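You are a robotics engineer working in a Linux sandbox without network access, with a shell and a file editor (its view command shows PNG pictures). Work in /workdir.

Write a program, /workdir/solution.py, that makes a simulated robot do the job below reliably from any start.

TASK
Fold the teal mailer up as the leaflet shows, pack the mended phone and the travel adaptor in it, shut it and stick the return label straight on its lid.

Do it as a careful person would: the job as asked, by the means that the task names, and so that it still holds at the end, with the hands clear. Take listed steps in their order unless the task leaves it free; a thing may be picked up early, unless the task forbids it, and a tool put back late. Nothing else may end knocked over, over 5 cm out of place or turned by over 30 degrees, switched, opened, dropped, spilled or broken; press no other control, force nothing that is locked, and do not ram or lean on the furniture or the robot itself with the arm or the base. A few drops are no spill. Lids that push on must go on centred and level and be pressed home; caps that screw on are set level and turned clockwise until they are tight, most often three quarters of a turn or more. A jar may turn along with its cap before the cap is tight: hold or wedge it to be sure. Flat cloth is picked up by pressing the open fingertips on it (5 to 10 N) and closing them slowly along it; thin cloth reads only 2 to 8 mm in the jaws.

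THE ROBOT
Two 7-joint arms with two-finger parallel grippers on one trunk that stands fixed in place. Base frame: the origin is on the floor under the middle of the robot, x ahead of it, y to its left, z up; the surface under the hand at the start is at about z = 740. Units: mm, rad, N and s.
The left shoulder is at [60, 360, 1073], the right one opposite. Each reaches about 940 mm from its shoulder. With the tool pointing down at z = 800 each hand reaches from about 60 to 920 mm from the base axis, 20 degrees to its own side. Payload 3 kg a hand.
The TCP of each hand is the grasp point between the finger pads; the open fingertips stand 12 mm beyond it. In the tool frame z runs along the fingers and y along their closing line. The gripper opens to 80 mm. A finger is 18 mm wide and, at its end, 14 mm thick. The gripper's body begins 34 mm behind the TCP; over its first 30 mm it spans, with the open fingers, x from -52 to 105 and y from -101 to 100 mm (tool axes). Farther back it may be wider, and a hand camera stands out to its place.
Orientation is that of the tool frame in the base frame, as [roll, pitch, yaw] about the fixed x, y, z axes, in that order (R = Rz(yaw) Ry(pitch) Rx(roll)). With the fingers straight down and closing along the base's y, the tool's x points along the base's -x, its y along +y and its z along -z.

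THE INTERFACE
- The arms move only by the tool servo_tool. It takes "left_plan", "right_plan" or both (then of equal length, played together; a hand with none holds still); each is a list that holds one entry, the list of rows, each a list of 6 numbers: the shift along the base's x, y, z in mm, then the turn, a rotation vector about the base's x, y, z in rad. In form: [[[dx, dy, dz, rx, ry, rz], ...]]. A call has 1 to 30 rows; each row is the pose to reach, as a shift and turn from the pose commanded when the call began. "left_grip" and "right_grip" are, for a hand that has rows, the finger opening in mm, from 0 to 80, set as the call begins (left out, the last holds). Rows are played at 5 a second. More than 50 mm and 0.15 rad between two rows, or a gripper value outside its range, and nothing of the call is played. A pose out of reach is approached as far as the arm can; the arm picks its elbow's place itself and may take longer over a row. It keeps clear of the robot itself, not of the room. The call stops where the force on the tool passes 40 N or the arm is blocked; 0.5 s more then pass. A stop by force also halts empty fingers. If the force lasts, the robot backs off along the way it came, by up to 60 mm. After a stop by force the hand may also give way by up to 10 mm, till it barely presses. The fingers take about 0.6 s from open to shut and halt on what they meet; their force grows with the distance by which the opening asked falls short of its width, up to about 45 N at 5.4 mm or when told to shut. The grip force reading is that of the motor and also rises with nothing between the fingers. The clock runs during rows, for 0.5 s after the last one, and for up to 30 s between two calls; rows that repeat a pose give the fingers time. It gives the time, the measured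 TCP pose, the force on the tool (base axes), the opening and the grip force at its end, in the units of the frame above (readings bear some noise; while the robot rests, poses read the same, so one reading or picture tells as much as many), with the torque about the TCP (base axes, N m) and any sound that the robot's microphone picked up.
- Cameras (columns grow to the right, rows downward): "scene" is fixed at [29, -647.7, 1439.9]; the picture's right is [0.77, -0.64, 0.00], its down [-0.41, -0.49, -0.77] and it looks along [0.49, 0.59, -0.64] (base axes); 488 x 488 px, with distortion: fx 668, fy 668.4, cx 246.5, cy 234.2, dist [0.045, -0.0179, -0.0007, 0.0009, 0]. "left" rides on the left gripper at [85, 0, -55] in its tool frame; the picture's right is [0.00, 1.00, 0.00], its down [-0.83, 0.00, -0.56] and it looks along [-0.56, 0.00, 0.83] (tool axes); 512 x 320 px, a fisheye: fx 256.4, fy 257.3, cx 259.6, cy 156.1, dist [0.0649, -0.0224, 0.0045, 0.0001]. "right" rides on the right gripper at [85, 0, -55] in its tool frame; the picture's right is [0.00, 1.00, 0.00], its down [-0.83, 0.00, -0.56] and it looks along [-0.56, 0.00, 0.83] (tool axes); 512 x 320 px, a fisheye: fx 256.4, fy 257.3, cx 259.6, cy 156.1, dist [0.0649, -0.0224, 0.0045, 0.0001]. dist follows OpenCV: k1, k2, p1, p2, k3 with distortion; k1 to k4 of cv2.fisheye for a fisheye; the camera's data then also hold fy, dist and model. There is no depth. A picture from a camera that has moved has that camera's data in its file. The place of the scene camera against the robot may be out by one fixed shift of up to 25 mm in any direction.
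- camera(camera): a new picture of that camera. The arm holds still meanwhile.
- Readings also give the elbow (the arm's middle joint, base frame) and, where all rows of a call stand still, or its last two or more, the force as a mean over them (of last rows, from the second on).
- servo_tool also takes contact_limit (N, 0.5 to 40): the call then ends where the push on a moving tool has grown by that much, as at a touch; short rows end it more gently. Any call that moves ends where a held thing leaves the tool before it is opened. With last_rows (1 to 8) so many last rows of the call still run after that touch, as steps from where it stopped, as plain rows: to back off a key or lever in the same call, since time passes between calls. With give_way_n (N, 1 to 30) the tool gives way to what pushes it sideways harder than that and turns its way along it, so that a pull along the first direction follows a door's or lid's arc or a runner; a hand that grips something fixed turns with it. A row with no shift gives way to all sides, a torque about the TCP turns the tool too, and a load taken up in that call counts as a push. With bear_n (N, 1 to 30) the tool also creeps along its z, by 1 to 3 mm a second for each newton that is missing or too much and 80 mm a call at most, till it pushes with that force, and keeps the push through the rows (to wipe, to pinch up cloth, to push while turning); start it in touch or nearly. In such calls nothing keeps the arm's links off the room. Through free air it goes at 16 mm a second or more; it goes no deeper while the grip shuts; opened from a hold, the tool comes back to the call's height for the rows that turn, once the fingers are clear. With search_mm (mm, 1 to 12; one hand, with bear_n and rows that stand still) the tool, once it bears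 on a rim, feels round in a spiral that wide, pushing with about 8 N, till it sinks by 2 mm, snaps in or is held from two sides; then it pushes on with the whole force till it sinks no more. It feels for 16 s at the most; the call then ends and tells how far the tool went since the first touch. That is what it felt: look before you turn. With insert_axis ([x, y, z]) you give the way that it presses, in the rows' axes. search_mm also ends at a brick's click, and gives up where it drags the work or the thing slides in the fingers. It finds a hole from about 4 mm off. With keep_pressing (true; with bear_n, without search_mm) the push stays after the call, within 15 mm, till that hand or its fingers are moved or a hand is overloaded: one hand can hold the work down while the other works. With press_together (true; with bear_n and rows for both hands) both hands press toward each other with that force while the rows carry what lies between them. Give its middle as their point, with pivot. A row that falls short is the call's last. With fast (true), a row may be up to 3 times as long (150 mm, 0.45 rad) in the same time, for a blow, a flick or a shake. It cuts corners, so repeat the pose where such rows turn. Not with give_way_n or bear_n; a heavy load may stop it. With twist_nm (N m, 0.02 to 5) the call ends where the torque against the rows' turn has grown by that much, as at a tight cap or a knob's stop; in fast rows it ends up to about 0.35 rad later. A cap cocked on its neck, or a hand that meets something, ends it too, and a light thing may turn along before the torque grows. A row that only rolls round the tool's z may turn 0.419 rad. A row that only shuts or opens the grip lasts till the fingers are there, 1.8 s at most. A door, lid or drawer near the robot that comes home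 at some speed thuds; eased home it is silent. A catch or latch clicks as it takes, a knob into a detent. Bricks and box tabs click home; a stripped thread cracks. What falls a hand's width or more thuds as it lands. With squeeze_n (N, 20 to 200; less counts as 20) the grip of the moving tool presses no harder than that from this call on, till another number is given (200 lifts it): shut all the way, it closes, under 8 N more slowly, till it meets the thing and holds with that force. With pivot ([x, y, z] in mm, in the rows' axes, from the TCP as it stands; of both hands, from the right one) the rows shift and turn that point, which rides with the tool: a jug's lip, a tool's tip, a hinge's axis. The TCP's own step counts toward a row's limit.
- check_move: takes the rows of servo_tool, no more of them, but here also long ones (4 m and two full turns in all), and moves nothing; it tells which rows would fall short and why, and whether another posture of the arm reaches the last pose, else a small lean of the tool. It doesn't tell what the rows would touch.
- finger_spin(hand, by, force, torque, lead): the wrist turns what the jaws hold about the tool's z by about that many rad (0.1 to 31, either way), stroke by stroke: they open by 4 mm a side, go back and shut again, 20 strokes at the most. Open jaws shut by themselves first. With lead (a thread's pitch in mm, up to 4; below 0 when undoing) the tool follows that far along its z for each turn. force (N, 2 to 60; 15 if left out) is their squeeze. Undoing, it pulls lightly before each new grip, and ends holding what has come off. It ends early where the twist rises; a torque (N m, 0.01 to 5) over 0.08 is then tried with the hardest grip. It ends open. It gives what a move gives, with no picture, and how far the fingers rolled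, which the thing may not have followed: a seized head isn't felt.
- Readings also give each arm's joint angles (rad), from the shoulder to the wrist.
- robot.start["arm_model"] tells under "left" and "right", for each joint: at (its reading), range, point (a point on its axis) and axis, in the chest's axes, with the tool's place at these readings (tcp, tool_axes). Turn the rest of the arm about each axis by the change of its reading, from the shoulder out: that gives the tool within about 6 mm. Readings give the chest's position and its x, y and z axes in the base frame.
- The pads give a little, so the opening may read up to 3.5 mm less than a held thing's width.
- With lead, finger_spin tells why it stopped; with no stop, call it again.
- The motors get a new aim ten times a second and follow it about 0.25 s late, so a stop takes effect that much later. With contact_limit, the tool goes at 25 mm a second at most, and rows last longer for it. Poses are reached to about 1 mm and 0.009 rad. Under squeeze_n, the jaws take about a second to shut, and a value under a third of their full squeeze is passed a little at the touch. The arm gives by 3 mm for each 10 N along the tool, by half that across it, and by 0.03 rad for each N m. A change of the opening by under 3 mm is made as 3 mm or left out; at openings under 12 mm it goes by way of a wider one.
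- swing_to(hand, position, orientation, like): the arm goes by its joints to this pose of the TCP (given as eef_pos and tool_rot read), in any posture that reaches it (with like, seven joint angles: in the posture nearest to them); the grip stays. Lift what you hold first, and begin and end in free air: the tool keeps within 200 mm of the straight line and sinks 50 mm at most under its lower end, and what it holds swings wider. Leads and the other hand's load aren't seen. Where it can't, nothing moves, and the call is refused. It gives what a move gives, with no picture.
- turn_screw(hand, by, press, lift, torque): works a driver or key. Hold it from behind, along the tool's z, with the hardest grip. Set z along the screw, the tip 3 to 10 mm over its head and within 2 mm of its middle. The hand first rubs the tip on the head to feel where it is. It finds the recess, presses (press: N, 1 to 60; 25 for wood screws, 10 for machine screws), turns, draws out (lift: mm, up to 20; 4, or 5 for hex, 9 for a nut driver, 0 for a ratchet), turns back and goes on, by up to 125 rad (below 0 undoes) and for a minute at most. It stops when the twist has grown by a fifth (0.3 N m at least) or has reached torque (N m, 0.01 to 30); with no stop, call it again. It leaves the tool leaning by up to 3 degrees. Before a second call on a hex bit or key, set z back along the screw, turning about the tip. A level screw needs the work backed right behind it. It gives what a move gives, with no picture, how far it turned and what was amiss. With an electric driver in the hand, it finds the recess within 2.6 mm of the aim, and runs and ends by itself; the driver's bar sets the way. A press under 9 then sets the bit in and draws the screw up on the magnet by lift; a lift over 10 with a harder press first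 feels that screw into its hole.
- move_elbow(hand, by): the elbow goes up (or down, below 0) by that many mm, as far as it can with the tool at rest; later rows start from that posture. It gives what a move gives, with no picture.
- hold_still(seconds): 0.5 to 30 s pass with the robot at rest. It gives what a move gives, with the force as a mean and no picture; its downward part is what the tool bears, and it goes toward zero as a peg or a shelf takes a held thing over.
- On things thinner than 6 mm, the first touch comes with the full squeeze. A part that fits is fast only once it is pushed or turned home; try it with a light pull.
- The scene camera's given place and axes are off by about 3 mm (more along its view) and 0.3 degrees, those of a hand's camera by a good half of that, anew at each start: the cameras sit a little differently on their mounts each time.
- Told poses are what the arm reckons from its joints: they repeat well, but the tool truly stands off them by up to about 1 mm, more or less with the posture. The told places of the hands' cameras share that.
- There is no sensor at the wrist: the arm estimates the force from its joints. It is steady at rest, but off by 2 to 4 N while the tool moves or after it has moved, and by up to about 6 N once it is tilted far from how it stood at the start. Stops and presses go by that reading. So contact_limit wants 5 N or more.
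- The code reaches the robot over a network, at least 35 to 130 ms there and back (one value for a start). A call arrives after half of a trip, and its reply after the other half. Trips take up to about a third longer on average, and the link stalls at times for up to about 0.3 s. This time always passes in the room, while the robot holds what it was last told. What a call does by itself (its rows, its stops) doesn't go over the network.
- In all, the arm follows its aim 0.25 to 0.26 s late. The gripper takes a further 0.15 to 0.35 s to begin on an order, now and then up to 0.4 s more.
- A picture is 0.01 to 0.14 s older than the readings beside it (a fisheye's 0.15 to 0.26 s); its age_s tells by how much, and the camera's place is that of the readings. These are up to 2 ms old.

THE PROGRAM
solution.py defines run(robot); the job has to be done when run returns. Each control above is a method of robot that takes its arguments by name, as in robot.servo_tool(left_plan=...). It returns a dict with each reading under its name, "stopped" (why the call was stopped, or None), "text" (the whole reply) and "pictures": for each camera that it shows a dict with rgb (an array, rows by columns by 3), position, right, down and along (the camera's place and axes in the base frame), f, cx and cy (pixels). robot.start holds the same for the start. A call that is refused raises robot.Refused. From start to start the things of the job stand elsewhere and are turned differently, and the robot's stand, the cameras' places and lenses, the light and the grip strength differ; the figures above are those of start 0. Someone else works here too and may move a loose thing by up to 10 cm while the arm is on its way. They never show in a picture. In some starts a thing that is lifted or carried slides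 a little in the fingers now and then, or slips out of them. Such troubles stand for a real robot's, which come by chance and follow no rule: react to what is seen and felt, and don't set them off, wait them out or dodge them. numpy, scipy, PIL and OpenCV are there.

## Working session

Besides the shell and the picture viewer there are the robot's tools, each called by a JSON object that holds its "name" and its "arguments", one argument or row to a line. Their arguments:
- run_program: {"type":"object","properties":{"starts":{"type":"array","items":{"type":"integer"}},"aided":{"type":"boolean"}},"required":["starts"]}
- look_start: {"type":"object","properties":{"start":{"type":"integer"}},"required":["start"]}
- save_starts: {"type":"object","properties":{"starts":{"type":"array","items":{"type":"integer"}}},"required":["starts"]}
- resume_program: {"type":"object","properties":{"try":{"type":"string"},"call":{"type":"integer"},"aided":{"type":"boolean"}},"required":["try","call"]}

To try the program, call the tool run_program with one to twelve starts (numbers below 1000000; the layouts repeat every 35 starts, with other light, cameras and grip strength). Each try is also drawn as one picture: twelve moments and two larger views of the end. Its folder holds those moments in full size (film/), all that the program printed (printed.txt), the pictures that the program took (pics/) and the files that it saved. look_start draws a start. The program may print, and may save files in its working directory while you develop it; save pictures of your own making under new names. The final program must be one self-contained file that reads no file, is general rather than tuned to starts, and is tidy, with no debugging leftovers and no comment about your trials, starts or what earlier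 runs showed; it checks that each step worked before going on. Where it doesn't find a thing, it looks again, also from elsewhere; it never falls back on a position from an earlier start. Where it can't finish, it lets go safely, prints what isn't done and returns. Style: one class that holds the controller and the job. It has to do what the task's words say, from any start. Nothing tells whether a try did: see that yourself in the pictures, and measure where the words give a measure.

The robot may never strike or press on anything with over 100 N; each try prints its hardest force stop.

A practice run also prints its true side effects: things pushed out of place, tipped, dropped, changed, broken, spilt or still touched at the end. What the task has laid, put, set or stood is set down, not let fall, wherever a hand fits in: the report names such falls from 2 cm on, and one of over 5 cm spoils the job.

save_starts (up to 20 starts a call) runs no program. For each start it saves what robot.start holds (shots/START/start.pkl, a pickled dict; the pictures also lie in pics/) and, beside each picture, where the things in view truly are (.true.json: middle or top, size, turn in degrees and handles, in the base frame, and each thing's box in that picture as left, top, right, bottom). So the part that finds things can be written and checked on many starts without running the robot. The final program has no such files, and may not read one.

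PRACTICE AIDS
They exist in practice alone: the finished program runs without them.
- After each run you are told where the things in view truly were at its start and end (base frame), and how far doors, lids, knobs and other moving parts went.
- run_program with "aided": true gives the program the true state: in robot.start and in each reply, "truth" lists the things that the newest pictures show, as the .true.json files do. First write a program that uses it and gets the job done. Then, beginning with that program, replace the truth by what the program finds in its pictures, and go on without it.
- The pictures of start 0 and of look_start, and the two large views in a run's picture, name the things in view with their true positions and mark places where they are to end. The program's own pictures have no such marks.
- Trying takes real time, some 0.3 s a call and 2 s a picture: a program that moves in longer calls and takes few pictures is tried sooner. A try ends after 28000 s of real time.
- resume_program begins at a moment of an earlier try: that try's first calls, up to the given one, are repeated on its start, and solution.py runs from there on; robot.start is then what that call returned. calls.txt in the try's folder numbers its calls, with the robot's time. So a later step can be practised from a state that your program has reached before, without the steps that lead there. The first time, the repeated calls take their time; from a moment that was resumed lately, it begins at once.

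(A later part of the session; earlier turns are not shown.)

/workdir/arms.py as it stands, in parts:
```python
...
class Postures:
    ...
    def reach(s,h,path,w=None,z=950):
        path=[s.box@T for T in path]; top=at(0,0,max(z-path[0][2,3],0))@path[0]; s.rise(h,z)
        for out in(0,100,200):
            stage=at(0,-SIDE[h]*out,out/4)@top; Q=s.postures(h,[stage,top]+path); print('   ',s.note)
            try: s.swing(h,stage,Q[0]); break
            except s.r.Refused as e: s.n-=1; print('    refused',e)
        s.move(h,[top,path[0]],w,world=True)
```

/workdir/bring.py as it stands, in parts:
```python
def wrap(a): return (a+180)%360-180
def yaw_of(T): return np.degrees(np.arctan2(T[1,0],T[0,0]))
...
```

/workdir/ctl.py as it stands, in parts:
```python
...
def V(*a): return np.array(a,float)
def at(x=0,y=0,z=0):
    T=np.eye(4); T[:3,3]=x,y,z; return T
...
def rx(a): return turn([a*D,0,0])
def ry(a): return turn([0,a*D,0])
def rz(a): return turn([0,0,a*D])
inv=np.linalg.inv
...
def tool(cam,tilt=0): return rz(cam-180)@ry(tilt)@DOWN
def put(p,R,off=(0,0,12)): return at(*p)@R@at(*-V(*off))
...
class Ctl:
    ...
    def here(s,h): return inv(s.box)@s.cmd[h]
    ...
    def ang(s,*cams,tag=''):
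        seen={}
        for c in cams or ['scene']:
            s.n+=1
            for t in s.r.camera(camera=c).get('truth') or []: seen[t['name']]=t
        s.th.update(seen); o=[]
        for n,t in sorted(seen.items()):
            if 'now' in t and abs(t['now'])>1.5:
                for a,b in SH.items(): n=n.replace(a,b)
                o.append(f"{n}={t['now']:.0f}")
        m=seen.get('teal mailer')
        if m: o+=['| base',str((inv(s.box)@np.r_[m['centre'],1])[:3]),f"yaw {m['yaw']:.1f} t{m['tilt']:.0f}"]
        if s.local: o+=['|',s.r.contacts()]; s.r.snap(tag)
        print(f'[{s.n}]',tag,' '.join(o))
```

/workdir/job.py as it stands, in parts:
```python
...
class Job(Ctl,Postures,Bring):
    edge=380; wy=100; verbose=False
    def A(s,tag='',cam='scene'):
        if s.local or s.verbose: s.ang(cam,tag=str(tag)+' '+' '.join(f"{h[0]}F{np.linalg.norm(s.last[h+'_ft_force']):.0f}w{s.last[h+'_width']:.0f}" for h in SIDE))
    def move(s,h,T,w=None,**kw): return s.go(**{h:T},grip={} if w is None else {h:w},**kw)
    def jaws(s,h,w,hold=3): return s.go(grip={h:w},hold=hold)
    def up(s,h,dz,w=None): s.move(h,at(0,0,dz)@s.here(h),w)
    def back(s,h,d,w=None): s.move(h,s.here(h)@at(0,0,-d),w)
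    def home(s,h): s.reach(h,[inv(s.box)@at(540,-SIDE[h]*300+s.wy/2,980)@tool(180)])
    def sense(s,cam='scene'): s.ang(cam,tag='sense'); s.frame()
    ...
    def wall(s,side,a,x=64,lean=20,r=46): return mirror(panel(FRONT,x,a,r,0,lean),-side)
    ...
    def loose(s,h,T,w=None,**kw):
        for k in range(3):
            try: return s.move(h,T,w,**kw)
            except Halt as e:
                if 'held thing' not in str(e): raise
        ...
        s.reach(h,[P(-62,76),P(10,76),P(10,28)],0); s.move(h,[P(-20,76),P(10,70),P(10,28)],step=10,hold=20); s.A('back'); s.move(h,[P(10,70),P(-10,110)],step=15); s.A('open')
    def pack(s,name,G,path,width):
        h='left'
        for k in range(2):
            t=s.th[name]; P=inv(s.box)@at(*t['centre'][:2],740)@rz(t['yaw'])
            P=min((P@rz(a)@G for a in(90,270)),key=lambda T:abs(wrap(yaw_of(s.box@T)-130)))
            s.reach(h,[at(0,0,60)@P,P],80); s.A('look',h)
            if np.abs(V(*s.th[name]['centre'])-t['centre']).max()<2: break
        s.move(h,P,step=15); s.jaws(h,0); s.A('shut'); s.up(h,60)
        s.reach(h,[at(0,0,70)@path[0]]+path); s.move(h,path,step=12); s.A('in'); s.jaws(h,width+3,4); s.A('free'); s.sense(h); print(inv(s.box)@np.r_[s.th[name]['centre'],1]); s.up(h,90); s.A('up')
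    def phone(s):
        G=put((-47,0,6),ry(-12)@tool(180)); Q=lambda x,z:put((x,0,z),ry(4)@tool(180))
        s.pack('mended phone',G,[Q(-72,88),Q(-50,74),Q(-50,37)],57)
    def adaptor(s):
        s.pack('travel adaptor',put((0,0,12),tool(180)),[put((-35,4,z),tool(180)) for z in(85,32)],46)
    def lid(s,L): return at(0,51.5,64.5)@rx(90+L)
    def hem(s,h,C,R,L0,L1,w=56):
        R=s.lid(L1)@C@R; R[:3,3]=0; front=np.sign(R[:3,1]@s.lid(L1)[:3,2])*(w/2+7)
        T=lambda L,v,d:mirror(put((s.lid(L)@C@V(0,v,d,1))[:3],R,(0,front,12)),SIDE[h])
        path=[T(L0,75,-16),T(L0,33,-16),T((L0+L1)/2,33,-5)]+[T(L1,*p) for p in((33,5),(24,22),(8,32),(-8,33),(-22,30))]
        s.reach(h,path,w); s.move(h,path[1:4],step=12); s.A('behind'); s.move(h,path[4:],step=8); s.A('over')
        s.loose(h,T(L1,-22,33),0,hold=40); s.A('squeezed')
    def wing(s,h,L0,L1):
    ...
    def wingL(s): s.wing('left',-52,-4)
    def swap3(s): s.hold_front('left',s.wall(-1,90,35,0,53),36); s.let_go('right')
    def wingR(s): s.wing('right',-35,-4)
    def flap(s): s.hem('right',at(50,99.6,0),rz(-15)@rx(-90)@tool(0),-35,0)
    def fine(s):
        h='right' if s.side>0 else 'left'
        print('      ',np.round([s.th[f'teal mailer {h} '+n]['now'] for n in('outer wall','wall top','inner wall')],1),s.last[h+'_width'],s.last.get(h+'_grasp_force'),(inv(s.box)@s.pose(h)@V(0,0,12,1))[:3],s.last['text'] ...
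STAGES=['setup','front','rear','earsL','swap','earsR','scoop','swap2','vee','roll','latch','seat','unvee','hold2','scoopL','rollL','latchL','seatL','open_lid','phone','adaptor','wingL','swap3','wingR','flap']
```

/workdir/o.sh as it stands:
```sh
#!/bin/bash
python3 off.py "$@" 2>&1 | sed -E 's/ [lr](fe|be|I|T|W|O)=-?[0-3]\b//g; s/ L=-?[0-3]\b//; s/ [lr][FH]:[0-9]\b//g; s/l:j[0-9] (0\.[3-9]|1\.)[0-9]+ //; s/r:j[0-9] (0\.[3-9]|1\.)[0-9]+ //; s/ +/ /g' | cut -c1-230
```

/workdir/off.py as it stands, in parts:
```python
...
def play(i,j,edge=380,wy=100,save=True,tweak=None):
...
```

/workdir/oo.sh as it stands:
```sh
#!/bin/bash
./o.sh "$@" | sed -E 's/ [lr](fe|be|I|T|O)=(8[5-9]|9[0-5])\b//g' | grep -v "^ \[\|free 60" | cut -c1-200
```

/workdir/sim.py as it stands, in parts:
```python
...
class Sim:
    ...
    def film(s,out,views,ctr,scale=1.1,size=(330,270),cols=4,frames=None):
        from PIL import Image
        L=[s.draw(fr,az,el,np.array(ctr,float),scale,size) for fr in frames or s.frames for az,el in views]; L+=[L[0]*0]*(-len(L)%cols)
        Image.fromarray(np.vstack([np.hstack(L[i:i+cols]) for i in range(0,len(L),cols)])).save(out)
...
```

View /workdir/runs/066_start33/film.png

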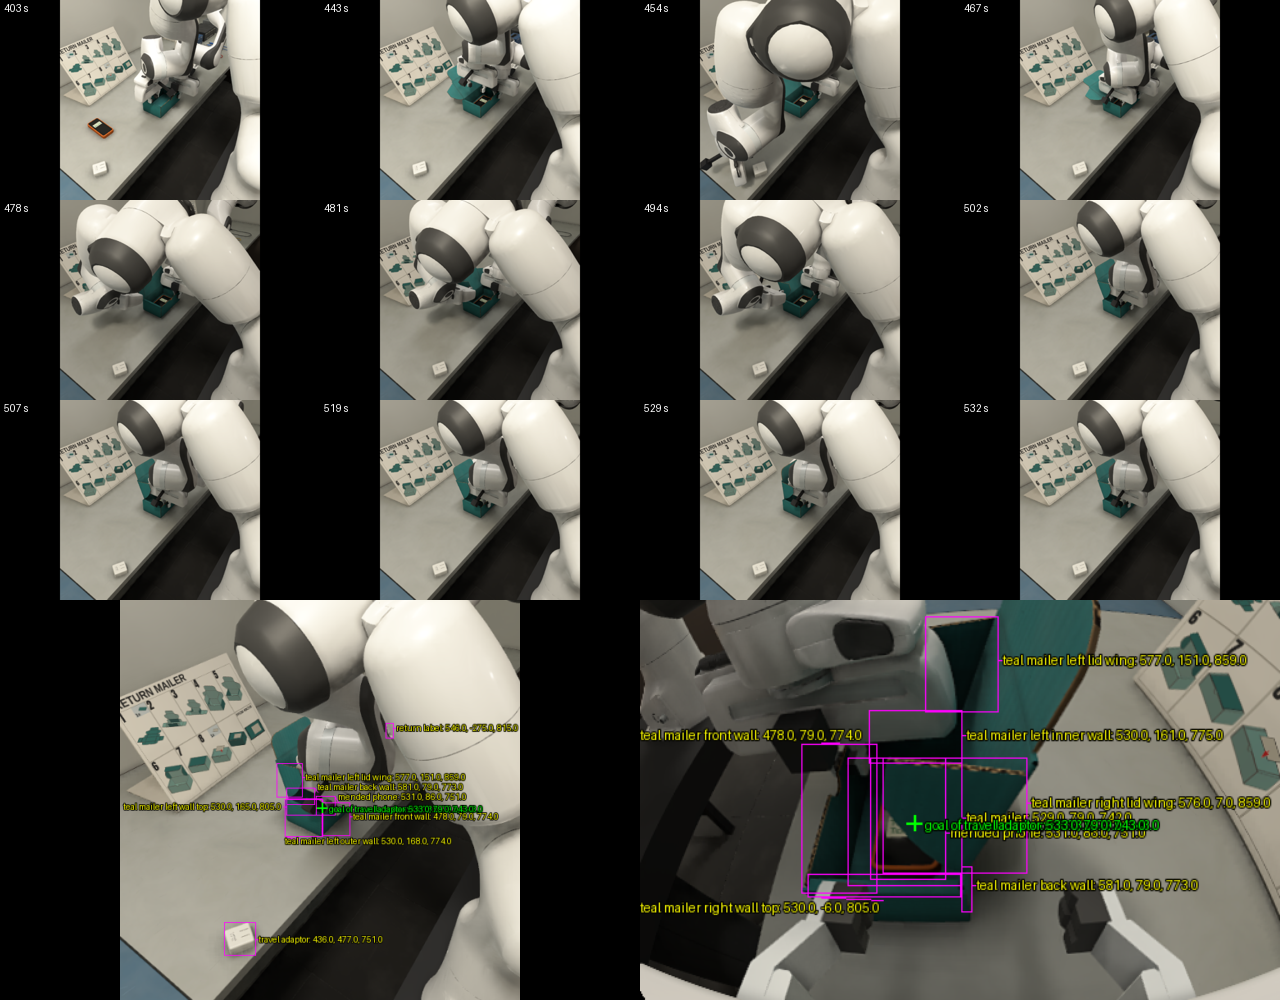

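```bash
cd /workdir && cp job.py job_s8a.py && python3 - <<'E'
s=open('job.py').read()
a=s.index("    def pack(s"); b=s.index("    def phone(s")
s=s[:a]+'''    def pack(s,name,G,path,width):
        h='left'
        for k in range(3):
            t=s.th[name]; P=inv(s.box)@at(*t['centre'][:2],740)@rz(t['yaw'])
            P=min((P@rz(a)@G for a in(90,270)),key=lambda T:abs(wrap(yaw_of(s.box@T)-130)))
            s.reach(h,[at(0,0,60)@P,P],80); s.move(h,P,step=15); s.jaws(h,0); s.A('shut')
            if s.last[h+'_width']>width-6: break
            s.up(h,150,80); s.ang(h,'scene',tag='again')
        s.up(h,60)
        s.reach(h,[at(0,0,70)@path[0]]+path); s.move(h,path,step=12); s.A('in'); s.jaws(h,width+3,4); s.A('free'); s.sense(h); print(inv(s.box)@np.r_[s.th[name]['centre'],1]); s.up(h,90); s.A('up')
'''+s[b:]
s=s.replace("s.loose(h,T(L1,-22,33),0,hold=40)","s.loose(h,T(L1,-22,33-7),15,hold=40)")
a=s.index("    def flap(s"); b=s.index("    def fine(s")
s=s[:a]+'''    def ridge(s,p,lean,off): return put(p[:3],rx(lean)@ry(15)@tool(0),(0,off,12))
    def flap(s):
        h='right'; w=64; T=lambda L,v,d:s.ridge(s.lid(L)@V(50,99.6+v,d,1),0,s.fs*(w/2+7))
        s.fs=-np.sign(tool(0)[1,1])
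        path=[T(*p) for p in((-35,75,-16),(-35,36,-16),(-17,36,-5),(3,36,6),(3,32,24),(0,20,38),(-10,4,41),(-20,-10,38))]
        s.reach(h,path,w); s.move(h,path[1:4],step=12); s.A('behind'); s.move(h,path[4:6],step=8); s.A('mid'); s.move(h,path[6:],step=8); s.A('over')
    def leave(s):
        h='left'; G=s.here(h); s.jaws(h,28,2); s.move(h,at(0,-11,0)@G,step=8); s.jaws(h,52,2); s.move(h,[at(0,-23,0)@G,at(0,-23,28)@G,at(-30,-60,60)@G],step=15); s.A('left'); s.home(h)
    def cup(s,L,K,w):
        lean=max(0,L-(180-K)/2); rear,front=np.tan((L-lean)*D),np.tan((180-K+lean-L)*D); depth=(w-3.5)/(rear+front)
        return s.ridge(s.lid(L)@V(50,99.6,0,1)+rx(lean)@V(0,depth*(rear-front)/2,-depth,0),lean,0)
    def shut(s):
        h='right'; C=lambda L:s.cup(L,125,35)
        s.loose(h,s.cup(-5,118,48),48,step=4); s.A('near'); s.loose(h,C(3),35,step=4); s.A('cup')
        for a,b in((3,27),(27,45),(45,66)): s.loose(h,[C(L) for L in np.linspace(a,b,5)],step=8,astep=5); s.A(b)
        tip=(s.here(h)@V(0,-s.fs*17.5,12,1)); R=lambda w,y,z,lean:s.ridge(V(50,y,z),lean,-s.fs*w/2)
        s.loose(h,R(56,tip[1],tip[2],30),56,step=4,hold=2); s.A('opened')
        s.loose(h,[R(56,-18,76,10),R(56,-20,70,0)],step=4); s.A('down'); s.loose(h,R(56,-20,66,0),step=1.5,hold=15); s.A('pressed'); s.up(h,60); s.A('free')
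'''+s[b:]
s=s.replace("'wingR','flap']","'wingR','flap','leave','shut']")
open('job.py','w').write(s)
E
./oo.sh 21 26 0,5,1.0,20 | tail -28
```

```text
== wingL
[299] behind lF4w56 rF3w3 B=89 F=90 lW=15 L=-7 | base [-2.8 -3.9 3.1] yaw -88.7 t1 | <fina~lW:5 | gap 62LW
[301] over lF14w56 rF18w3 B=91 F=89 lW=116 K=2 | base [4.4 1.2 5.2] yaw -93.3 t2 | <fina~lW:21 <pada~lW:9 >palm~L:8 >palm~rW:4 lF:24 lH:24 rF:22 rH:21 | gap 104TP
[304] squeezed lF13w17 rF12w3 B=91 F=89 lW=130 L=-16 K=2 | base [3.9 1.4 3.6] yaw -94.5 t1 | <fina~lW:6 <pada~lW:17 <padb~L:22 lF:15 lH:15 rF:20 rH:19 | gap 105TP
[307] free lF0w64 rF2w3 B=91 F=89 lW=75 L=-22 K=2 | base [-2.6 -2.1 2.7] yaw -90.3 t1 | <fina~lW:7 <pada~lW:10 <padb~L:2 lF:13 lH:12 rF:12 rH:12 | gap 105TP
== swap3
 left margin 0.40 out 330 free 27 [-1.03, 0.36, 1.56, 2.39, -0.51, 0.81, -0.7]
[312] round lF1w36 rF5w3 B=91 F=90 lW=75 L=-21 K=2 | base [-4.6 -2.7 2.9] yaw -89.8 t1 | <fina~adaptor:3 | gap 29LL
[314] held lF4w3 rF6w3 B=91 F=90 lW=75 L=-22 K=2 | base [-3.7 -0.7 3.6] yaw -90.9 t1 | | gap 29LL
[317] sense B=91 F=89 lW=75 L=-23 K=2 | base [-4. 0.2 4. ] yaw -90.8 t1 | | gap 29LL
== wingR
[322] behind lF5w3 rF4w56 B=91 F=89 lW=74 L=-5 rW=11 K=2 | base [ 1.5 -1.4 5.7] yaw -92.3 t0 | >finb~rW:4 | gap 27WP
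[324] over lF11w3 rF10w56 B=91 F=88 lW=74 L=-8 rW=112 K=2 | base [-4.7 1.4 4.7] yaw -86.8 t2 | <palm~L:11 >finb~rW:17 >padb~rW:2 lF:21 lH:20 rF:20 rH:20 | gap 62PT
[327] squeezed lF11w3 rF10w18 B=91 F=88 lW=74 L=-12 rW=135 K=2 | base [-4.5 0.9 3.6] yaw -87.2 t2 | >finb~rW:12 >pada~L:22 >padb~rW:18 lF:11 lH:11 rF:12 rH:11 | gap 6
[330] free lF1w3 rF0w64 B=91 F=87 lW=74 L=-22 rW=79 K=2 | base [1.1 0.3 3.8] yaw -90.4 t3 | >finb~rW:5 >pada~L:6 >padb~rW:10 lF:12 lH:12 rF:12 rH:11 | gap 63PT
== flap
 right margin 0.40 out 327 free 59 [-0.12, 1.08, 1.01, 1.19, -0.69, 1.12, -0.79]
[335] behind lF7w3 rF7w64 B=91 F=87 lW=75 rW=78 K=12 | base [ 3.7 -1.4 4.9] yaw -92.7 t1 | <palm~L:11 >fina~K:6 | gap 30WP
[337] mid lF16w3 rF15w63 B=91 F=86 lW=75 L=4 rW=78 K=49 | base [ 3.5 -3.6 2.4] yaw -93.8 t1 | <palm~L:22 >fina~K:14 lF:17 lH:15 rF:16 rH:15 | gap 21WP
[339] over lF7w3 rF21w64 B=91 F=86 lW=75 L=4 rW=78 K=31 | base [ 4. -2.2 3.6] yaw -92.9 t2 | <palm~L:19 >fina~K:22 >palm~K:16 lF:15 lH:13 rF:29 rH:13 | gap 23WP
== leave
[344] left lF0w52 rF16w64 B=91 F=84 lW=75 rW=78 K=32 | base [ 2.5 -0.1 1.5] yaw -94.4 t0 | <palm~L:6 >fina~K:14 >palm~K:11 lF:10 lH:10 rF:21 | gap 37WP
== shut
[349] near lF0w52 rF14w48 B=91 F=84 lW=76 L=21 rW=78 K=30 | base [ 2.3 -8.1 1.8] yaw -97.8 t0 | >fina~K:11 >fina~L:12 >palm~K:15 rF:23 | gap 81PP
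[351] cup lF0w52 rF10w35 B=91 F=84 lW=76 L=21 rW=78 K=36 | base [ 2.3 -8.2 2. ] yaw -97.8 t1 | >fina~L:10 >palm~K:4 rF:13 | gap 190PL
[353] 27 lF0w52 rF31w34 B=91 F=84 lW=78 L=23 rW=79 K=37 | base [ 1.4 -17.1 10. ] yaw -100.9 t9 | >fina~L:28 >palm~K:7 rF:33 rH:15 | gap 190PL
[355] HALT force right 42 B=91 F=84 lW=78 L=22 rW=79 K=38 | base [ 1.3 -17.4 11.2] yaw -100.9 t11 | >fina~L:31 >palm~K:6 rF:42 rH:15 | l:j0 9.00 r:j0 9.00 gap 999
```

```bash
cd /workdir && ./oo.sh 24 24 -90,5,1.0,20 | tail -1 >/dev/null; python3 - <<'E'
import sys; sys.argv=['x']; exec(open('/workdir/off.py').read().split("if __name__")[0])
import io,contextlib
with contextlib.redirect_stdout(io.StringIO()): r,b=play(24,24,save=False,tweak=lambda r,b:(setattr(r,'film_dt',0.8)))
fr=r.frames[-8:]; r.film('v/m1.png',[(-90,5)],(b.box@V(0,20,140,1))[:3],scale=1.1,cols=4,frames=fr)
E
```

```text
(no output)
```

View /workdir/v/m1.png

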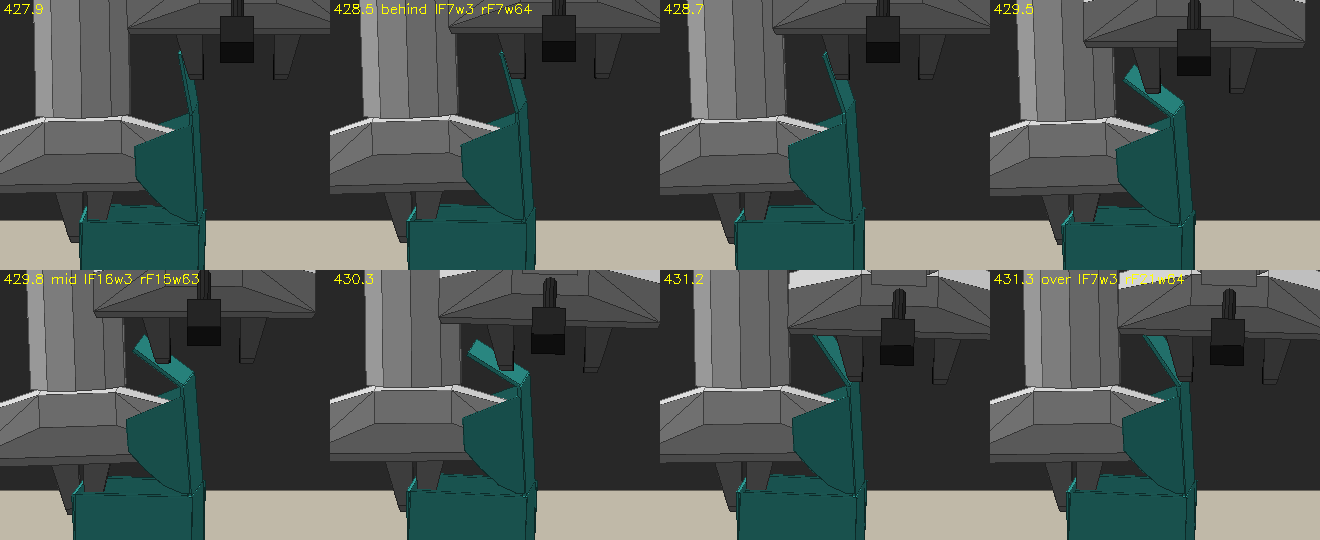

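```bash
cd /workdir && python3 - <<'E'
s=open('job.py').read()
s=s.replace("(3,36,6),(3,32,24),(0,20,38),(-10,4,41),(-20,-10,38))]","(3,36,6),(3,32,24),(3,20,38),(3,3,42),(-3,-8,40),(-18,-16,36))]")
s=s.replace("path[4:6],step=8); s.A('mid'); s.move(h,path[6:]","path[4:7],step=8); s.A('mid'); s.move(h,path[7:]")
s=s.replace("put((-35,4,z),tool(180)) for z in(85,32)","put((-35,11,z),tool(180)) for z in(85,33)").replace("put((0,0,12),tool(180))","put((0,0,13),tool(180))")
s=s.replace("s.wall(-1,90,35,0,53),36","s.wall(-1,90,35,0,45),36")
s=s.replace("s.loose(h,T(L1,-22,33-7),15,hold=40)","s.loose(h,T(L1,-24,33-3),9,hold=40)")
open('job.py','w').write(s)
E
./oo.sh 20 26 -90,5,1.0,20 | tail -28 | grep -v "behind\|margin\|held\|sense"
```

```text
[306] free lF0w64 rF3w3 B=91 F=89 lW=86 L=-23 K=2 | base [-2.8 -2.1 2.7] yaw -90.3 t1 | <fina~lW:2 <pada~lW:13 <padb~L:8 lF:12 lH:12 rF:13 rH:13 | gap 102TP
== swap3
[311] round lF0w36 rF6w3 B=91 F=90 lW=86 L=-22 K=2 | base [-4.9 -2.9 3.1] yaw -89.7 t1 | | gap 29LL
== wingR
[323] over lF11w3 rF12w56 B=91 F=89 lW=84 L=-4 rW=113 K=2 | base [-3.8 1.4 6. ] yaw -87.2 t3 | <palm~L:12 >finb~rW:17 >padb~rW:4 lF:20 lH:20 rF:20 rH:20 | gap 62PT
[326] squeezed lF12w3 rF11w11 B=91 F=88 lW=85 L=-9 rW=149 K=2 | base [-3.9 0.7 5.1] yaw -87.7 t2 | >finb~rW:12 >pada~L:33 >padb~rW:24 lF:12 lH:12 rF:15 rH:13 | gap 61
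[329] free lF2w3 rF0w64 B=91 F=88 lW=85 L=-22 rW=86 K=2 | base [ 1.7 -0.2 4.9] yaw -90.6 t2 | >finb~rW:2 >pada~L:9 >padb~rW:13 lF:12 lH:12 rF:11 rH:10 | gap 61PT
== flap
[336] mid lF16w3 rF29w64 B=84 F=85 lW=85 L=20 rW=86 K=59 | base [ 3.7 -3.9 2.9] yaw -93.8 t2 | <l7~K:15 <palm~L:29 >fina~K:31 lF:21 lH:18 rF:32 rH:19 | gap 19WP
[338] over lF7w3 rF26w64 B=84 F=85 lW=85 L=5 rW=86 K=103 | base [ 4.4 -0.9 4.9] yaw -91.9 t4 | <l7~K:15 <palm~L:2 >fina~K:33 lF:15 lH:15 rF:35 rH:18 | gap 21WP
== leave
[343] left lF0w52 rF22w64 B=84 F=84 lW=85 rW=86 K=109 | base [ 2.7 -5.6 1.5] yaw -90.2 t0 | <palm~K:10 >fina~K:38 lF:14 rF:38 rH:10 | gap 34WP
== shut
[348] near lF0w52 rF14w48 B=84 F=84 lW=85 L=32 rW=86 K=107 | base [ 2.7 -5. 7.6] yaw -90.3 t7 | >fina~K:22 rF:25 | gap 79PP
[350] cup lF0w52 rF16w35 B=84 F=84 lW=87 L=40 rW=87 K=105 | base [ 2.7 -4.2 12. ] yaw -90.3 t12 | >fina~K:3 rF:17 | gap 190PL
[352] 27 lF0w52 rF6w35 B=84 F=84 lW=88 L=51 rW=88 K=84 | base [ 1.3 11.5 1.5] yaw -85.4 t0 | >fina~K:1 rF:17 | gap 190PL
[354] 45 lF0w52 rF4w35 B=84 F=84 lW=88 L=64 rW=88 K=80 | base [ 1.2 11.6 1.5] yaw -85.4 t0 | | gap 193PL
[356] 66 lF0w52 rF17w35 B=85 F=84 lW=88 L=78 rW=88 K=69 | base [ 0.5 13.6 1.5] yaw -84.6 t0 | >fina~K:16 rF:19 | gap 207PL
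[358] opened lF0w52 rF4w56 B=87 F=84 lW=88 L=75 rW=88 K=66 | base [ 0.2 13.7 1.5] yaw -84.4 t0 | >fina~K:17 >padb~L:6 rF:20 | gap 215PB
[360] down lF0w52 rF19w56 B=91 F=84 lW=89 L=83 rW=89 K=44 | base [-0.4 12.2 2.7] yaw -84.7 t1 | >finb~L:19 >padb~L:7 rF:20 | gap 209PW
[362] pressed lF0w52 rF24w56 B=91 F=85 lW=89 L=85 rW=89 K=36 | base [-0.4 11.8 1.5] yaw -84.9 t0 | >finb~L:26 rF:27 | gap 209PW
[364] free lF0w52 rF0w56 B=91 F=84 lW=88 L=56 rW=88 K=48 | base [ 0.1 10.3 1.5] yaw -85.8 t0 | >finb~L:19 >padb~L:1 rF:20 | gap 197PL
```

```bash
cd /workdir && python3 - <<'E'
s=open('job.py').read()
s=s.replace("s.wall(-1,90,35,0,45),36","s.wall(-1,90,35,0,53),36")
s=s.replace("def A(s,tag='',cam='scene'):\n        if s.local or s.verbose: s.ang(cam,","cams=('scene',)\n    def A(s,tag='',cam=None):\n        if s.local or s.verbose: s.ang(*([cam] if cam else s.cams),")
s=s.replace("        s.fs=-np.sign(tool(0)[1,1])\n","        s.fs=-np.sign(tool(0)[1,1]); s.cams=('right','left')\n")
s=s.replace("(3,36,6),(3,32,24),(3,20,38),(3,3,42),(-3,-8,40),(-18,-16,36))]","(1,36,6),(1,32,24),(1,20,38),(1,3,42),(-5,-8,40),(-18,-16,36))]")
open('job.py','w').write(s)
c=open('ctl.py').read()
c=c.replace("if 'now' in t and abs(t['now'])>1.5:","if 'now' in t and abs(t['now'])>1.5 and not(abs(t['now']-90)<4 and 'lid' not in n and 'flap' not in n):")
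open('ctl.py','w').write(c)
E
python3 mk.py flap shut 66
```

```text
resume 066_start33 call 339
```

{"name": "resume_program", "arguments": {
  "try": "066_start33",
  "call": 339,
  "aided": true
}}

```text
start 33: the program ran to its end; ended at 544 s after 8 calls; force stops 1, the hardest at 47 N; side effects: ret box front is still touched; ret box flap is still touched; picture: runs/067_start33/film.png
truly, at the start (base frame, mm): teal mailer middle [545.0, 33.0, 741.0], turned -99.0 degrees; mended phone middle [655.0, 378.0, 748.0], turned 86.0 degrees; teal mailer inside top [549.0, 32.0, 743.0], turned -99.0 degrees; travel adaptor middle [496.0, 517.0, 751.0], turned 148.0 degrees; return label middle [546.0, -275.0, 815.0], turned -81.0 degrees; label feeder middle [596.0, -267.0, 777.0], turned -81.0 degrees; teal mailer right lid wing middle [692.0, -92.0, 741.0], turned to 0.0 degrees (shut 90.0, open 0.0); teal mailer right back ear middle [609.0, -86.0, 741.0], turned to 0.0 degrees (shut 90.0, open 0.0); teal mailer right wall top middle [521.0, -120.0, 741.0], turned to -0.0 degrees (shut 90.0, open 0.0); teal mailer right outer wall middle [526.0, -86.0, 741.0], turned to -0.0 degrees (shut 90.0, open 0.0); teal mailer right inner wall middle [516.0, -154.0, 741.0], turned to -0.0 degrees (shut 90.0, open 0.0); teal mailer lid middle [707.0, 7.0, 741.0], turned to -0.0 degrees (shut 90.0, open 0.0); teal mailer left inner wall middle [574.0, 219.0, 741.0], turned to -0.0 degrees (shut 90.0, open 0.0); teal mailer back wall middle [627.0, 20.0, 741.0], turned to -0.0 degrees (shut 90.0, open 0.0); teal mailer left wall top middle [569.0, 186.0, 741.0], turned to -0.0 degrees (shut 90.0, open 0.0); teal mailer tuck flap middle [784.0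, -5.0, 741.0], turned to -0.0 degrees (shut 90.0, open 0.0)
truly, at the end (base frame, mm): teal mailer middle [523.0, 77.0, 744.0], turned -93.0 degrees; mended phone middle [525.0, 84.0, 753.0], turned -3.0 degrees; teal mailer inside top [527.0, 76.0, 745.0], turned -93.0 degrees; travel adaptor middle [436.0, 477.0, 751.0], turned 149.0 degrees; return label middle [546.0, -275.0, 815.0], turned -81.0 degrees; teal mailer front wall middle [471.0, 79.0, 773.0], turned to 90.8 degrees (shut 90.0, open 0.0); teal mailer left front ear middle [497.0, 163.0, 772.0], turned to 89.5 degrees (shut 90.0, open 0.0); teal mailer tuck flap middle [550.0, 75.0, 929.0], turned to 41.7 degrees (shut 90.0, open 0.0); teal mailer left inner wall middle [525.0, 158.0, 776.0], turned to 92.6 degrees (shut 90.0, open 0.0); teal mailer left wall top middle [524.0, 162.0, 807.0], turned to 86.7 degrees (shut 90.0, open 0.0); teal mailer left outer wall middle [526.0, 165.0, 775.0], turned to 89.6 degrees (shut 90.0, open 0.0); teal mailer right lid wing middle [545.0, 4.0, 858.0], turned to 102.6 degrees (shut 90.0, open 0.0); teal mailer lid middle [571.0, 74.0, 859.0], turned to 0.1 degrees (shut 90.0, open 0.0); teal mailer left lid wing middle [551.0, 148.0, 858.0], turned to 102.2 degrees (shut 90.0, open 0.0); teal mailer back wall middle [573.0, 74.0, 778.0], turned to 89.4 degrees (shut 90.0, open 0.0); teal mailer right front ear middle [489.0, -7.0, 772.0], turned to 89.5 degrees (shut 90.0, open 0.0)
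truly, parts that move: teal mailer right lid wing turns from 90 (shut) to 0 (open) degrees: 0 at the start, -4.8 to 172 on the way, 102.6 at the end; teal mailer right back ear turns from 90 (shut) to 0 (open) degrees: 0 at the start, 0 to 89.5 on the way, 89.4 at the end; teal mailer right wall top turns from 90 (shut) to 0 (open) degrees: -0 at the start, -0 to 89.6 on the way, 89.6 at the end; teal mailer right outer wall turns from 90 (shut) to 0 (open) degrees: -0 at the start, -0 to 89.6 on the way, 89.5 at the end; teal mailer right inner wall turns from 90 (shut) to 0 (open) degrees: -0 at the start, -0 to 89.8 on the way, 89.8 at the end; teal mailer lid turns from 90 (shut) to 0 (open) degrees: -0 at the start, -44.2 to 6.2 on the way, 0.1 at the end; teal mailer left inner wall turns from 90 (shut) to 0 (open) degrees: -0 at the start, -0 to 92.6 on the way, 92.6 at the end; teal mailer back wall turns from 90 (shut) to 0 (open) degrees: -0 at the start, -0 to 91.2 on the way, 89.4 at the end
== flap 339 532
    right margin 0.40 out 328 free 53 [-0.13, 1.07, 1.01, 1.21, -0.69, 1.11, -0.8]
[345] behind lF4w3 rF5w64 lW=102 L=6 rW=103 K=7 | base [2. 0. 3.] yaw -91.0 t1
   # 346 ['stopped in row 7 (right hand): the force on the tool passed its limit at 47 N (the readings are from after the stop); the commanded pose is now the measured one']
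HALT stopped in row 7 (right hand): the force on the tool passed its limit at 47 N (the readings are from after the stop); the commanded pose is now the measured one olution.py", line 322, in flap
[346]  l p [-34.4 -57.5  51.7] e [ 0.6 -7.  -1.8] F [-3.6 -5.4  1.8] w 2.9 r p [ 57.2  59.7 204.9] e [0. 0. 0.] F [-0.1  6.2  9.6] w 63.3
[347]  lW=102 rW=103 K=42 | base [ 3. -6.  4.] yaw -93.0 t3
```

View /workdir/runs/067_start33/film.png

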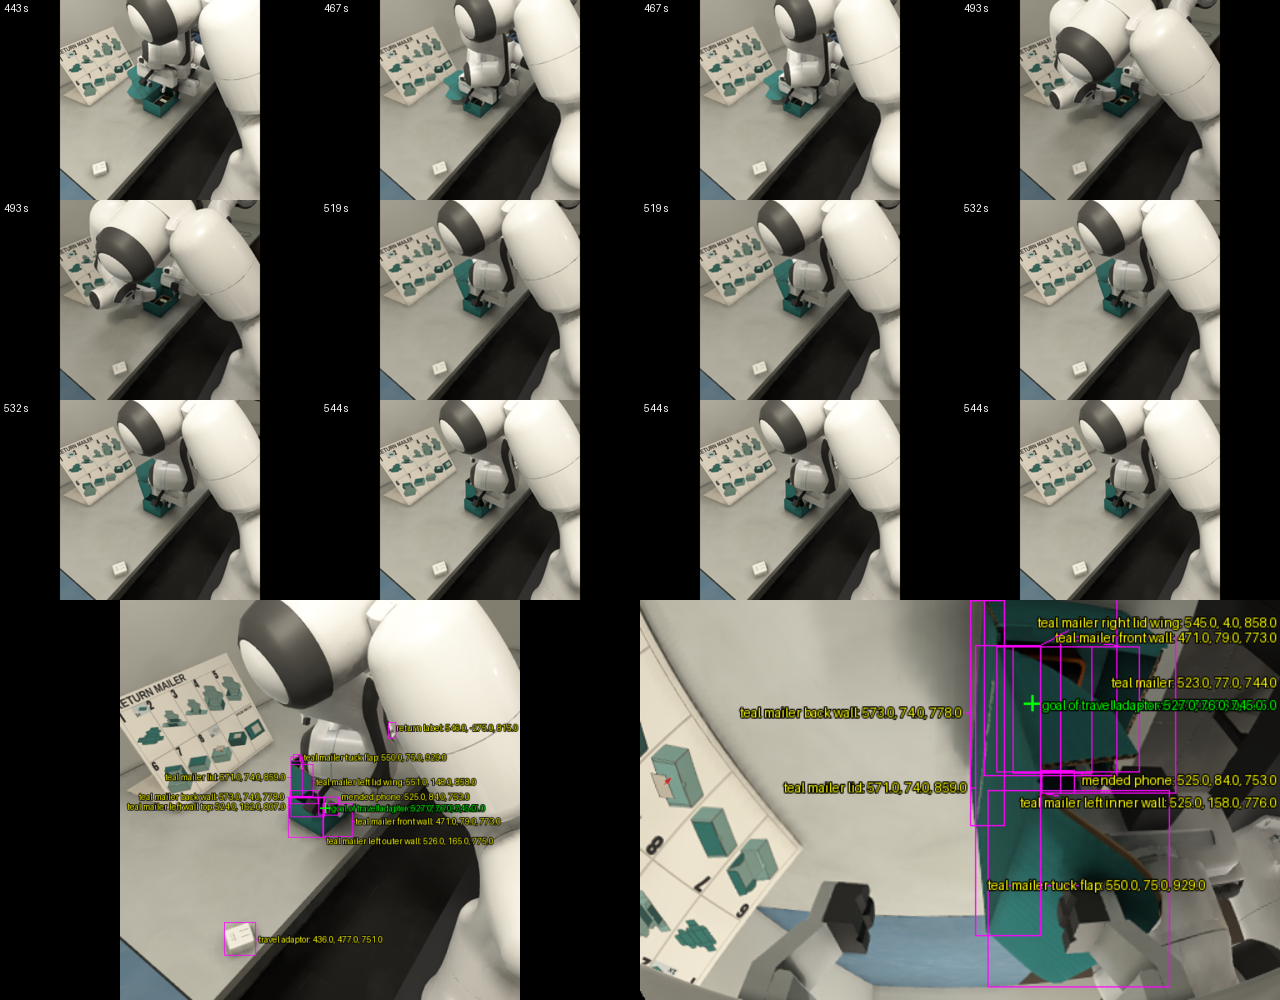

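```bash
cd /workdir && python3 - <<'E'
s=open('job.py').read()
a=s.index("    def flap(s"); b=s.index("    def leave(s")
s=s[:a]+'''    def flap(s):
        h='right'; s.cams=('right','left'); G=lambda L,K,r=45:s.lid(L)@at(45,99.6,0)@rx(K)@at(0,r,0)@rx(-90)@ry(20)@tool(0)
        bend=[G(-20-0.4*K,K) for K in range(0,121,15)]
        s.reach(h,[G(-18,8,90),G(-18,8)]+bend,64); s.move(h,G(-20,4),step=15); s.jaws(h,0); s.A('shut')
        s.move(h,bend[1:],step=12,astep=5,hold=35); s.A('bent'); s.move(h,[G(-55,98),G(-42,76)],step=12,astep=5); s.jaws(h,40); s.back(h,45); s.A('free')
    def tuck(s):
        h='right'; w=64; s.fs=-np.sign(tool(0)[1,1])
        T=lambda L,K,gap=0:s.ridge(s.lid(L)@at(50,99.6,0)@rx(K)@V(0,38,-1.5-gap,1),0,s.fs*(w/2+(13 if L+K<90 else 1)))
        path=[at(0,0,50)@T(-45,70,8),T(-45,70,8),T(-32,78),T(-20,88),T(-20,105),T(-20,111),T(-27,120)]
        s.move(h,path[0],w); s.move(h,path[1:4],step=8); s.A('mid'); s.move(h,path[4:],step=6); s.A('over')
'''+s[b:]
s=s.replace("'flap','leave'","'flap','tuck','leave'")
open('job.py','w').write(s)
E
./oo.sh 20 23 >/dev/null; ./oo.sh 24 27 -90,5,1.0,20 | tail -28
```

```text
== flap
 right margin 0.40 out 318 free 27 [-0.41, 1.08, 1.33, 1.57, -0.72, 1.15, -0.58]
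[336] shut lF2w3 rF1w2 lW=85 L=-18 rW=89 K=3 | base [ 1.8 -0.2 3.9] yaw -91.1 t3 | >finb~K:2 | gap 51WP
[340] bent lF4w3 rF12w2 lW=85 L=-62 rW=89 K=118 | base [ 1.3 -0.8 4.3] yaw -90.9 t3 | rF:14 | gap 37WW
[345] free lF2w3 rF0w40 lW=85 L=-35 rW=89 K=68 | base [ 1.7 -0.1 4.3] yaw -90.8 t3 | rF:10 | gap 32LP
== tuck
[349] mid lF2w3 rF7w64 lW=85 L=-12 rW=89 K=83 | base [1.2 0. 4.1] yaw -90.7 t3 | >fina~K:7 | gap 39WP
[352] over lF2w3 rF21w64 lW=85 L=-10 rW=89 K=117 | base [1.2 0. 4.2] yaw -90.7 t3 | >fina~K:19 rF:21 | gap 36WP
== leave
[358] left lF0w52 rF20w64 F=84 lW=85 L=-16 rW=89 K=117 | base [ 1.2 -0.1 1.5] yaw -90.8 t0 | <palm~K:9 >fina~K:35 lF:10 rF:35 | gap 42WP
== shut
[364] near lF0w52 rF16w48 F=84 lW=85 L=16 rW=89 K=120 | base [ 1. -0.1 1.5] yaw -91.0 t0 | >fina~K:20 rF:24 | gap 82PP
[367] cup lF0w52 rF24w36 F=84 lW=85 L=17 rW=89 K=124 | base [ 1.1 -0.1 1.6] yaw -90.9 t0 | rF:24 | gap 190PL
[370] 27 lF0w52 rF8w35 F=84 lW=88 L=44 rW=89 K=98 | base [ 0.5 12.1 1.5] yaw -87.9 t0 | rF:24 | gap 190PL
[373] 45 lF0w52 rF5w35 F=84 lW=88 L=59 rW=89 K=88 | base [-0.1 13.3 1.5] yaw -86.9 t0 | | gap 194PL
[376] 66 lF0w52 rF12w35 F=84 lW=88 L=75 rW=89 K=73 | base [-1.4 16.7 1.5] yaw -85.5 t0 | >fina~K:10 rF:15 | gap 207PL
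[379] opened lF0w52 rF5w56 F=84 lW=88 L=70 rW=89 K=72 | base [-1.8 16.8 1.5] yaw -85.2 t0 | >fina~K:5 >padb~L:6 | gap 218PB
[382] down lF0w52 rF20w56 F=84 lW=89 L=83 rW=89 K=47 | base [-1.4 12.6 2.8] yaw -86.8 t1 | >finb~L:20 >padb~L:8 rF:21 | gap 209PW
[385] pressed lF0w52 rF25w56 F=85 lW=89 L=84 rW=89 K=39 | base [-1.3 12.2 1.5] yaw -87.1 t0 | >finb~L:27 rF:28 | gap 209PW
[388] free lF0w52 rF0w56 F=84 lW=88 L=53 rW=89 K=53 | base [-0.4 9.6 1.5] yaw -88.7 t0 | >finb~L:20 >padb~L:1 rF:21 | gap 197PL
```

View /workdir/v/m1.png

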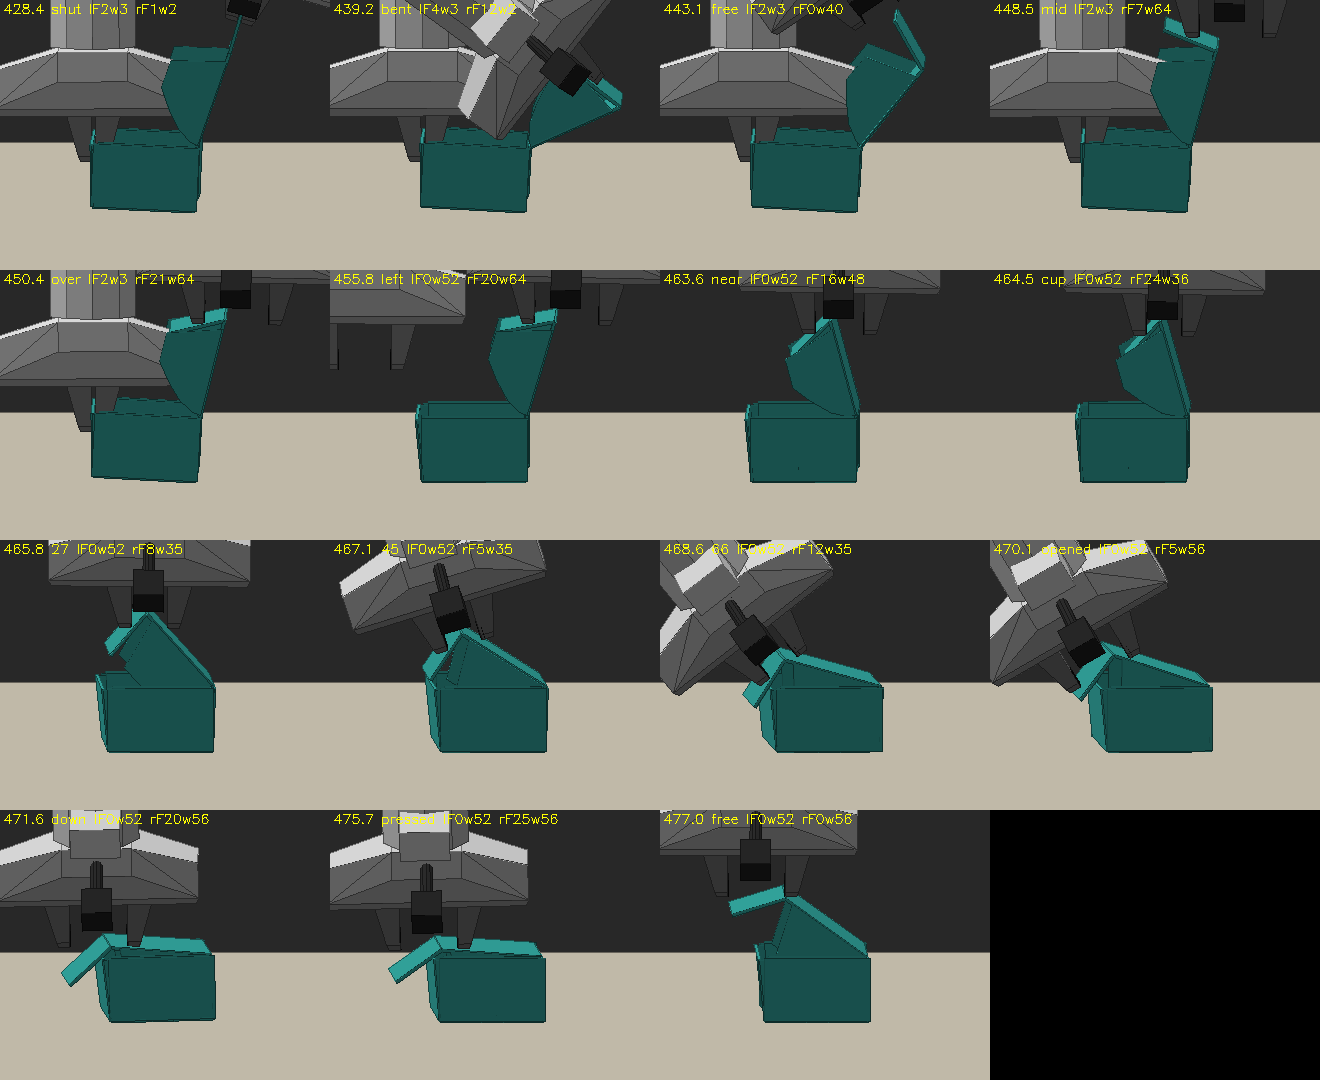

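```bash
cd /workdir && python3 - <<'E'
s=open('job.py').read()
s=s.replace("[G(-55,98),G(-42,76)]","[G(-55,98),G(-35,64)]")
a=s.index("    def tuck(s"); b=s.index("    def leave(s")
s=s[:a]+'''    def tuck(s):
        h='right'; w=64; s.fs=-np.sign(tool(0)[1,1])
        T=lambda L,K,gap=0,k=None:s.ridge(s.lid(L)@at(50,99.6,0)@rx(K)@V(0,49-11*(L+K>90),-1.5-gap,1),0,s.fs*(w/2+(13 if L+K<=90 else 1)))
        path=[at(0,0,40)@T(-35,66,8),T(-35,66,8),T(-26,78),T(-18,90),T(-20,105),T(-25,115)]
        s.move(h,path[0],w); s.move(h,path[1:4],step=8); s.A('mid'); s.move(h,path[4:],step=6); s.A('over')
'''+s[b:]
a=s.index("    def shut(s"); b=s.index("        tip=(s.here(h)")
s=s[:a]+'''    def shut(s):
        h='right'; P=lambda L,w,v=-30:s.ridge(s.lid(L)@V(50,99.6+v,-1.5,1),L,-s.fs*w/2)
        T=lambda L,K:s.ridge(s.lid(L)@at(50,99.6,0)@rx(K)@V(0,36,-1.5,1),0,s.fs*33)
        s.move(h,[T(-12,122),T(-2,130)],step=5); s.A('near')
        for w in(40,22,0): s.loose(h,P(0,max(w,6),-26),w,step=4,hold=2); s.A(w)
        s.move(h,[P(L,6,-26) for L in range(5,46,5)],step=10,astep=5); s.A('swung')
        s.loose(h,s.cup(47,148,20),20,step=3,astep=3); s.A('w20'); s.loose(h,s.cup(50,128,35),35,step=3,astep=3); s.A('w35')
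        s.loose(h,[s.cup(L,128,35) for L in(55,60,66)],step=6,astep=4); s.A(66)
'''+s[b:]
open('job.py','w').write(s)
E
./oo.sh 24 27 -90,5,1.0,20 | tail -28
```

```text
== flap
 right margin 0.40 out 318 free 27 [-0.41, 1.08, 1.33, 1.57, -0.72, 1.15, -0.58]
[336] shut lF2w3 rF1w2 lW=85 L=-18 rW=89 K=3 | base [ 1.8 -0.2 3.9] yaw -91.1 t3 | >finb~K:2 | gap 51WP
[340] bent lF4w3 rF12w2 lW=85 L=-62 rW=89 K=118 | base [ 1.3 -0.8 4.3] yaw -90.9 t3 | rF:14 | gap 37WW
[345] free lF2w3 rF0w40 lW=85 L=-30 rW=89 K=63 | base [ 1.7 -0.2 4.3] yaw -90.8 t3 | rF:10 | gap 30LP
== tuck
[349] mid lF2w3 rF5w64 lW=85 L=-11 rW=89 K=88 | base [1.3 0. 4.1] yaw -90.7 t3 | >fina~K:5 | gap 32WP
[352] over lF2w3 rF11w64 lW=85 L=-18 rW=89 K=112 | base [1.3 0. 4.3] yaw -90.7 t3 | >fina~K:11 rF:11 | gap 33WP
== leave
[358] left lF0w52 rF10w64 F=84 lW=85 L=-23 rW=89 K=113 | base [ 1.3 -0.1 1.5] yaw -90.7 t0 | >fina~K:11 rF:11 | gap 40WP
== shut
[364] near lF0w52 rF14w64 F=84 lW=85 rW=89 K=125 | base [ 1.3 -0.1 1.5] yaw -90.8 t0 | >fina~K:12 rF:15 | gap 82PP
[367] 40 lF0w52 rF11w40 F=84 lW=85 L=9 rW=89 K=126 | base [ 1.2 -0.1 1.5] yaw -90.8 t0 | >fina~K:2 rF:15 | gap 191PL
[370] 22 lF0w52 rF14w23 F=84 lW=85 rW=89 K=140 | base [ 2.3 -0.1 1.5] yaw -90.8 t0 | >padb~L:18 rF:14 | gap 191PL
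[373] 0 lF0w52 rF14w6 F=84 lW=85 rW=89 K=170 | base [ 2.2 -0.2 1.5] yaw -90.7 t0 | >padb~L:46 rF:15 | gap 192PL
[376] swung lF0w52 rF7w6 F=84 lW=88 L=45 rW=89 K=170 | base [1.9 3.8 1.5] yaw -90.3 t0 | >padb~L:46 rF:17 | gap 190PL
[379] w20 lF0w52 rF15w22 F=84 lW=88 L=49 rW=89 K=132 | base [1.6 7.8 1.5] yaw -89.2 t0 | >padb~L:28 rF:17 | gap 206PP
[382] w35 lF0w52 rF12w35 F=84 lW=88 L=54 rW=89 K=109 | base [1.3 9.8 1.5] yaw -88.6 t0 | >padb~L:12 rF:15 | gap 209PL
[385] 66 lF0w52 rF9w35 F=84 lW=88 L=68 rW=89 K=109 | base [ 1. 10.8 1.5] yaw -88.5 t0 | >fina~F:6 >padb~L:8 rF:12 | gap 212PB
[388] opened lF0w52 rF12w56 F=84 lW=88 L=70 rW=89 K=111 | base [ 0.9 7.2 15.6] yaw -89.0 t16 | >fina~F:17 >padb~L:8 rF:20 | gap 216PB
[391] down lF0w52 rF11w56 F=84 lW=89 L=83 rW=89 K=95 | base [ 3.4 -16.5 1.5] yaw -94.0 t0 | >fina~F:12 >finb~L:12 >padb~L:17 rF:24 rH:11 | gap 209PW
[394] pressed lF0w52 rF10w56 F=84 lW=89 L=87 rW=89 K=95 | base [ 3.4 -16.6 1.5] yaw -94.1 t0 | >finb~L:11 rF:11 | gap 209PW
[397] free lF0w52 rF0w56 F=84 lW=88 L=64 rW=89 K=101 | base [ 3.5 -17. 1.5] yaw -94.3 t0 | >finb~L:6 | gap 197PL
```

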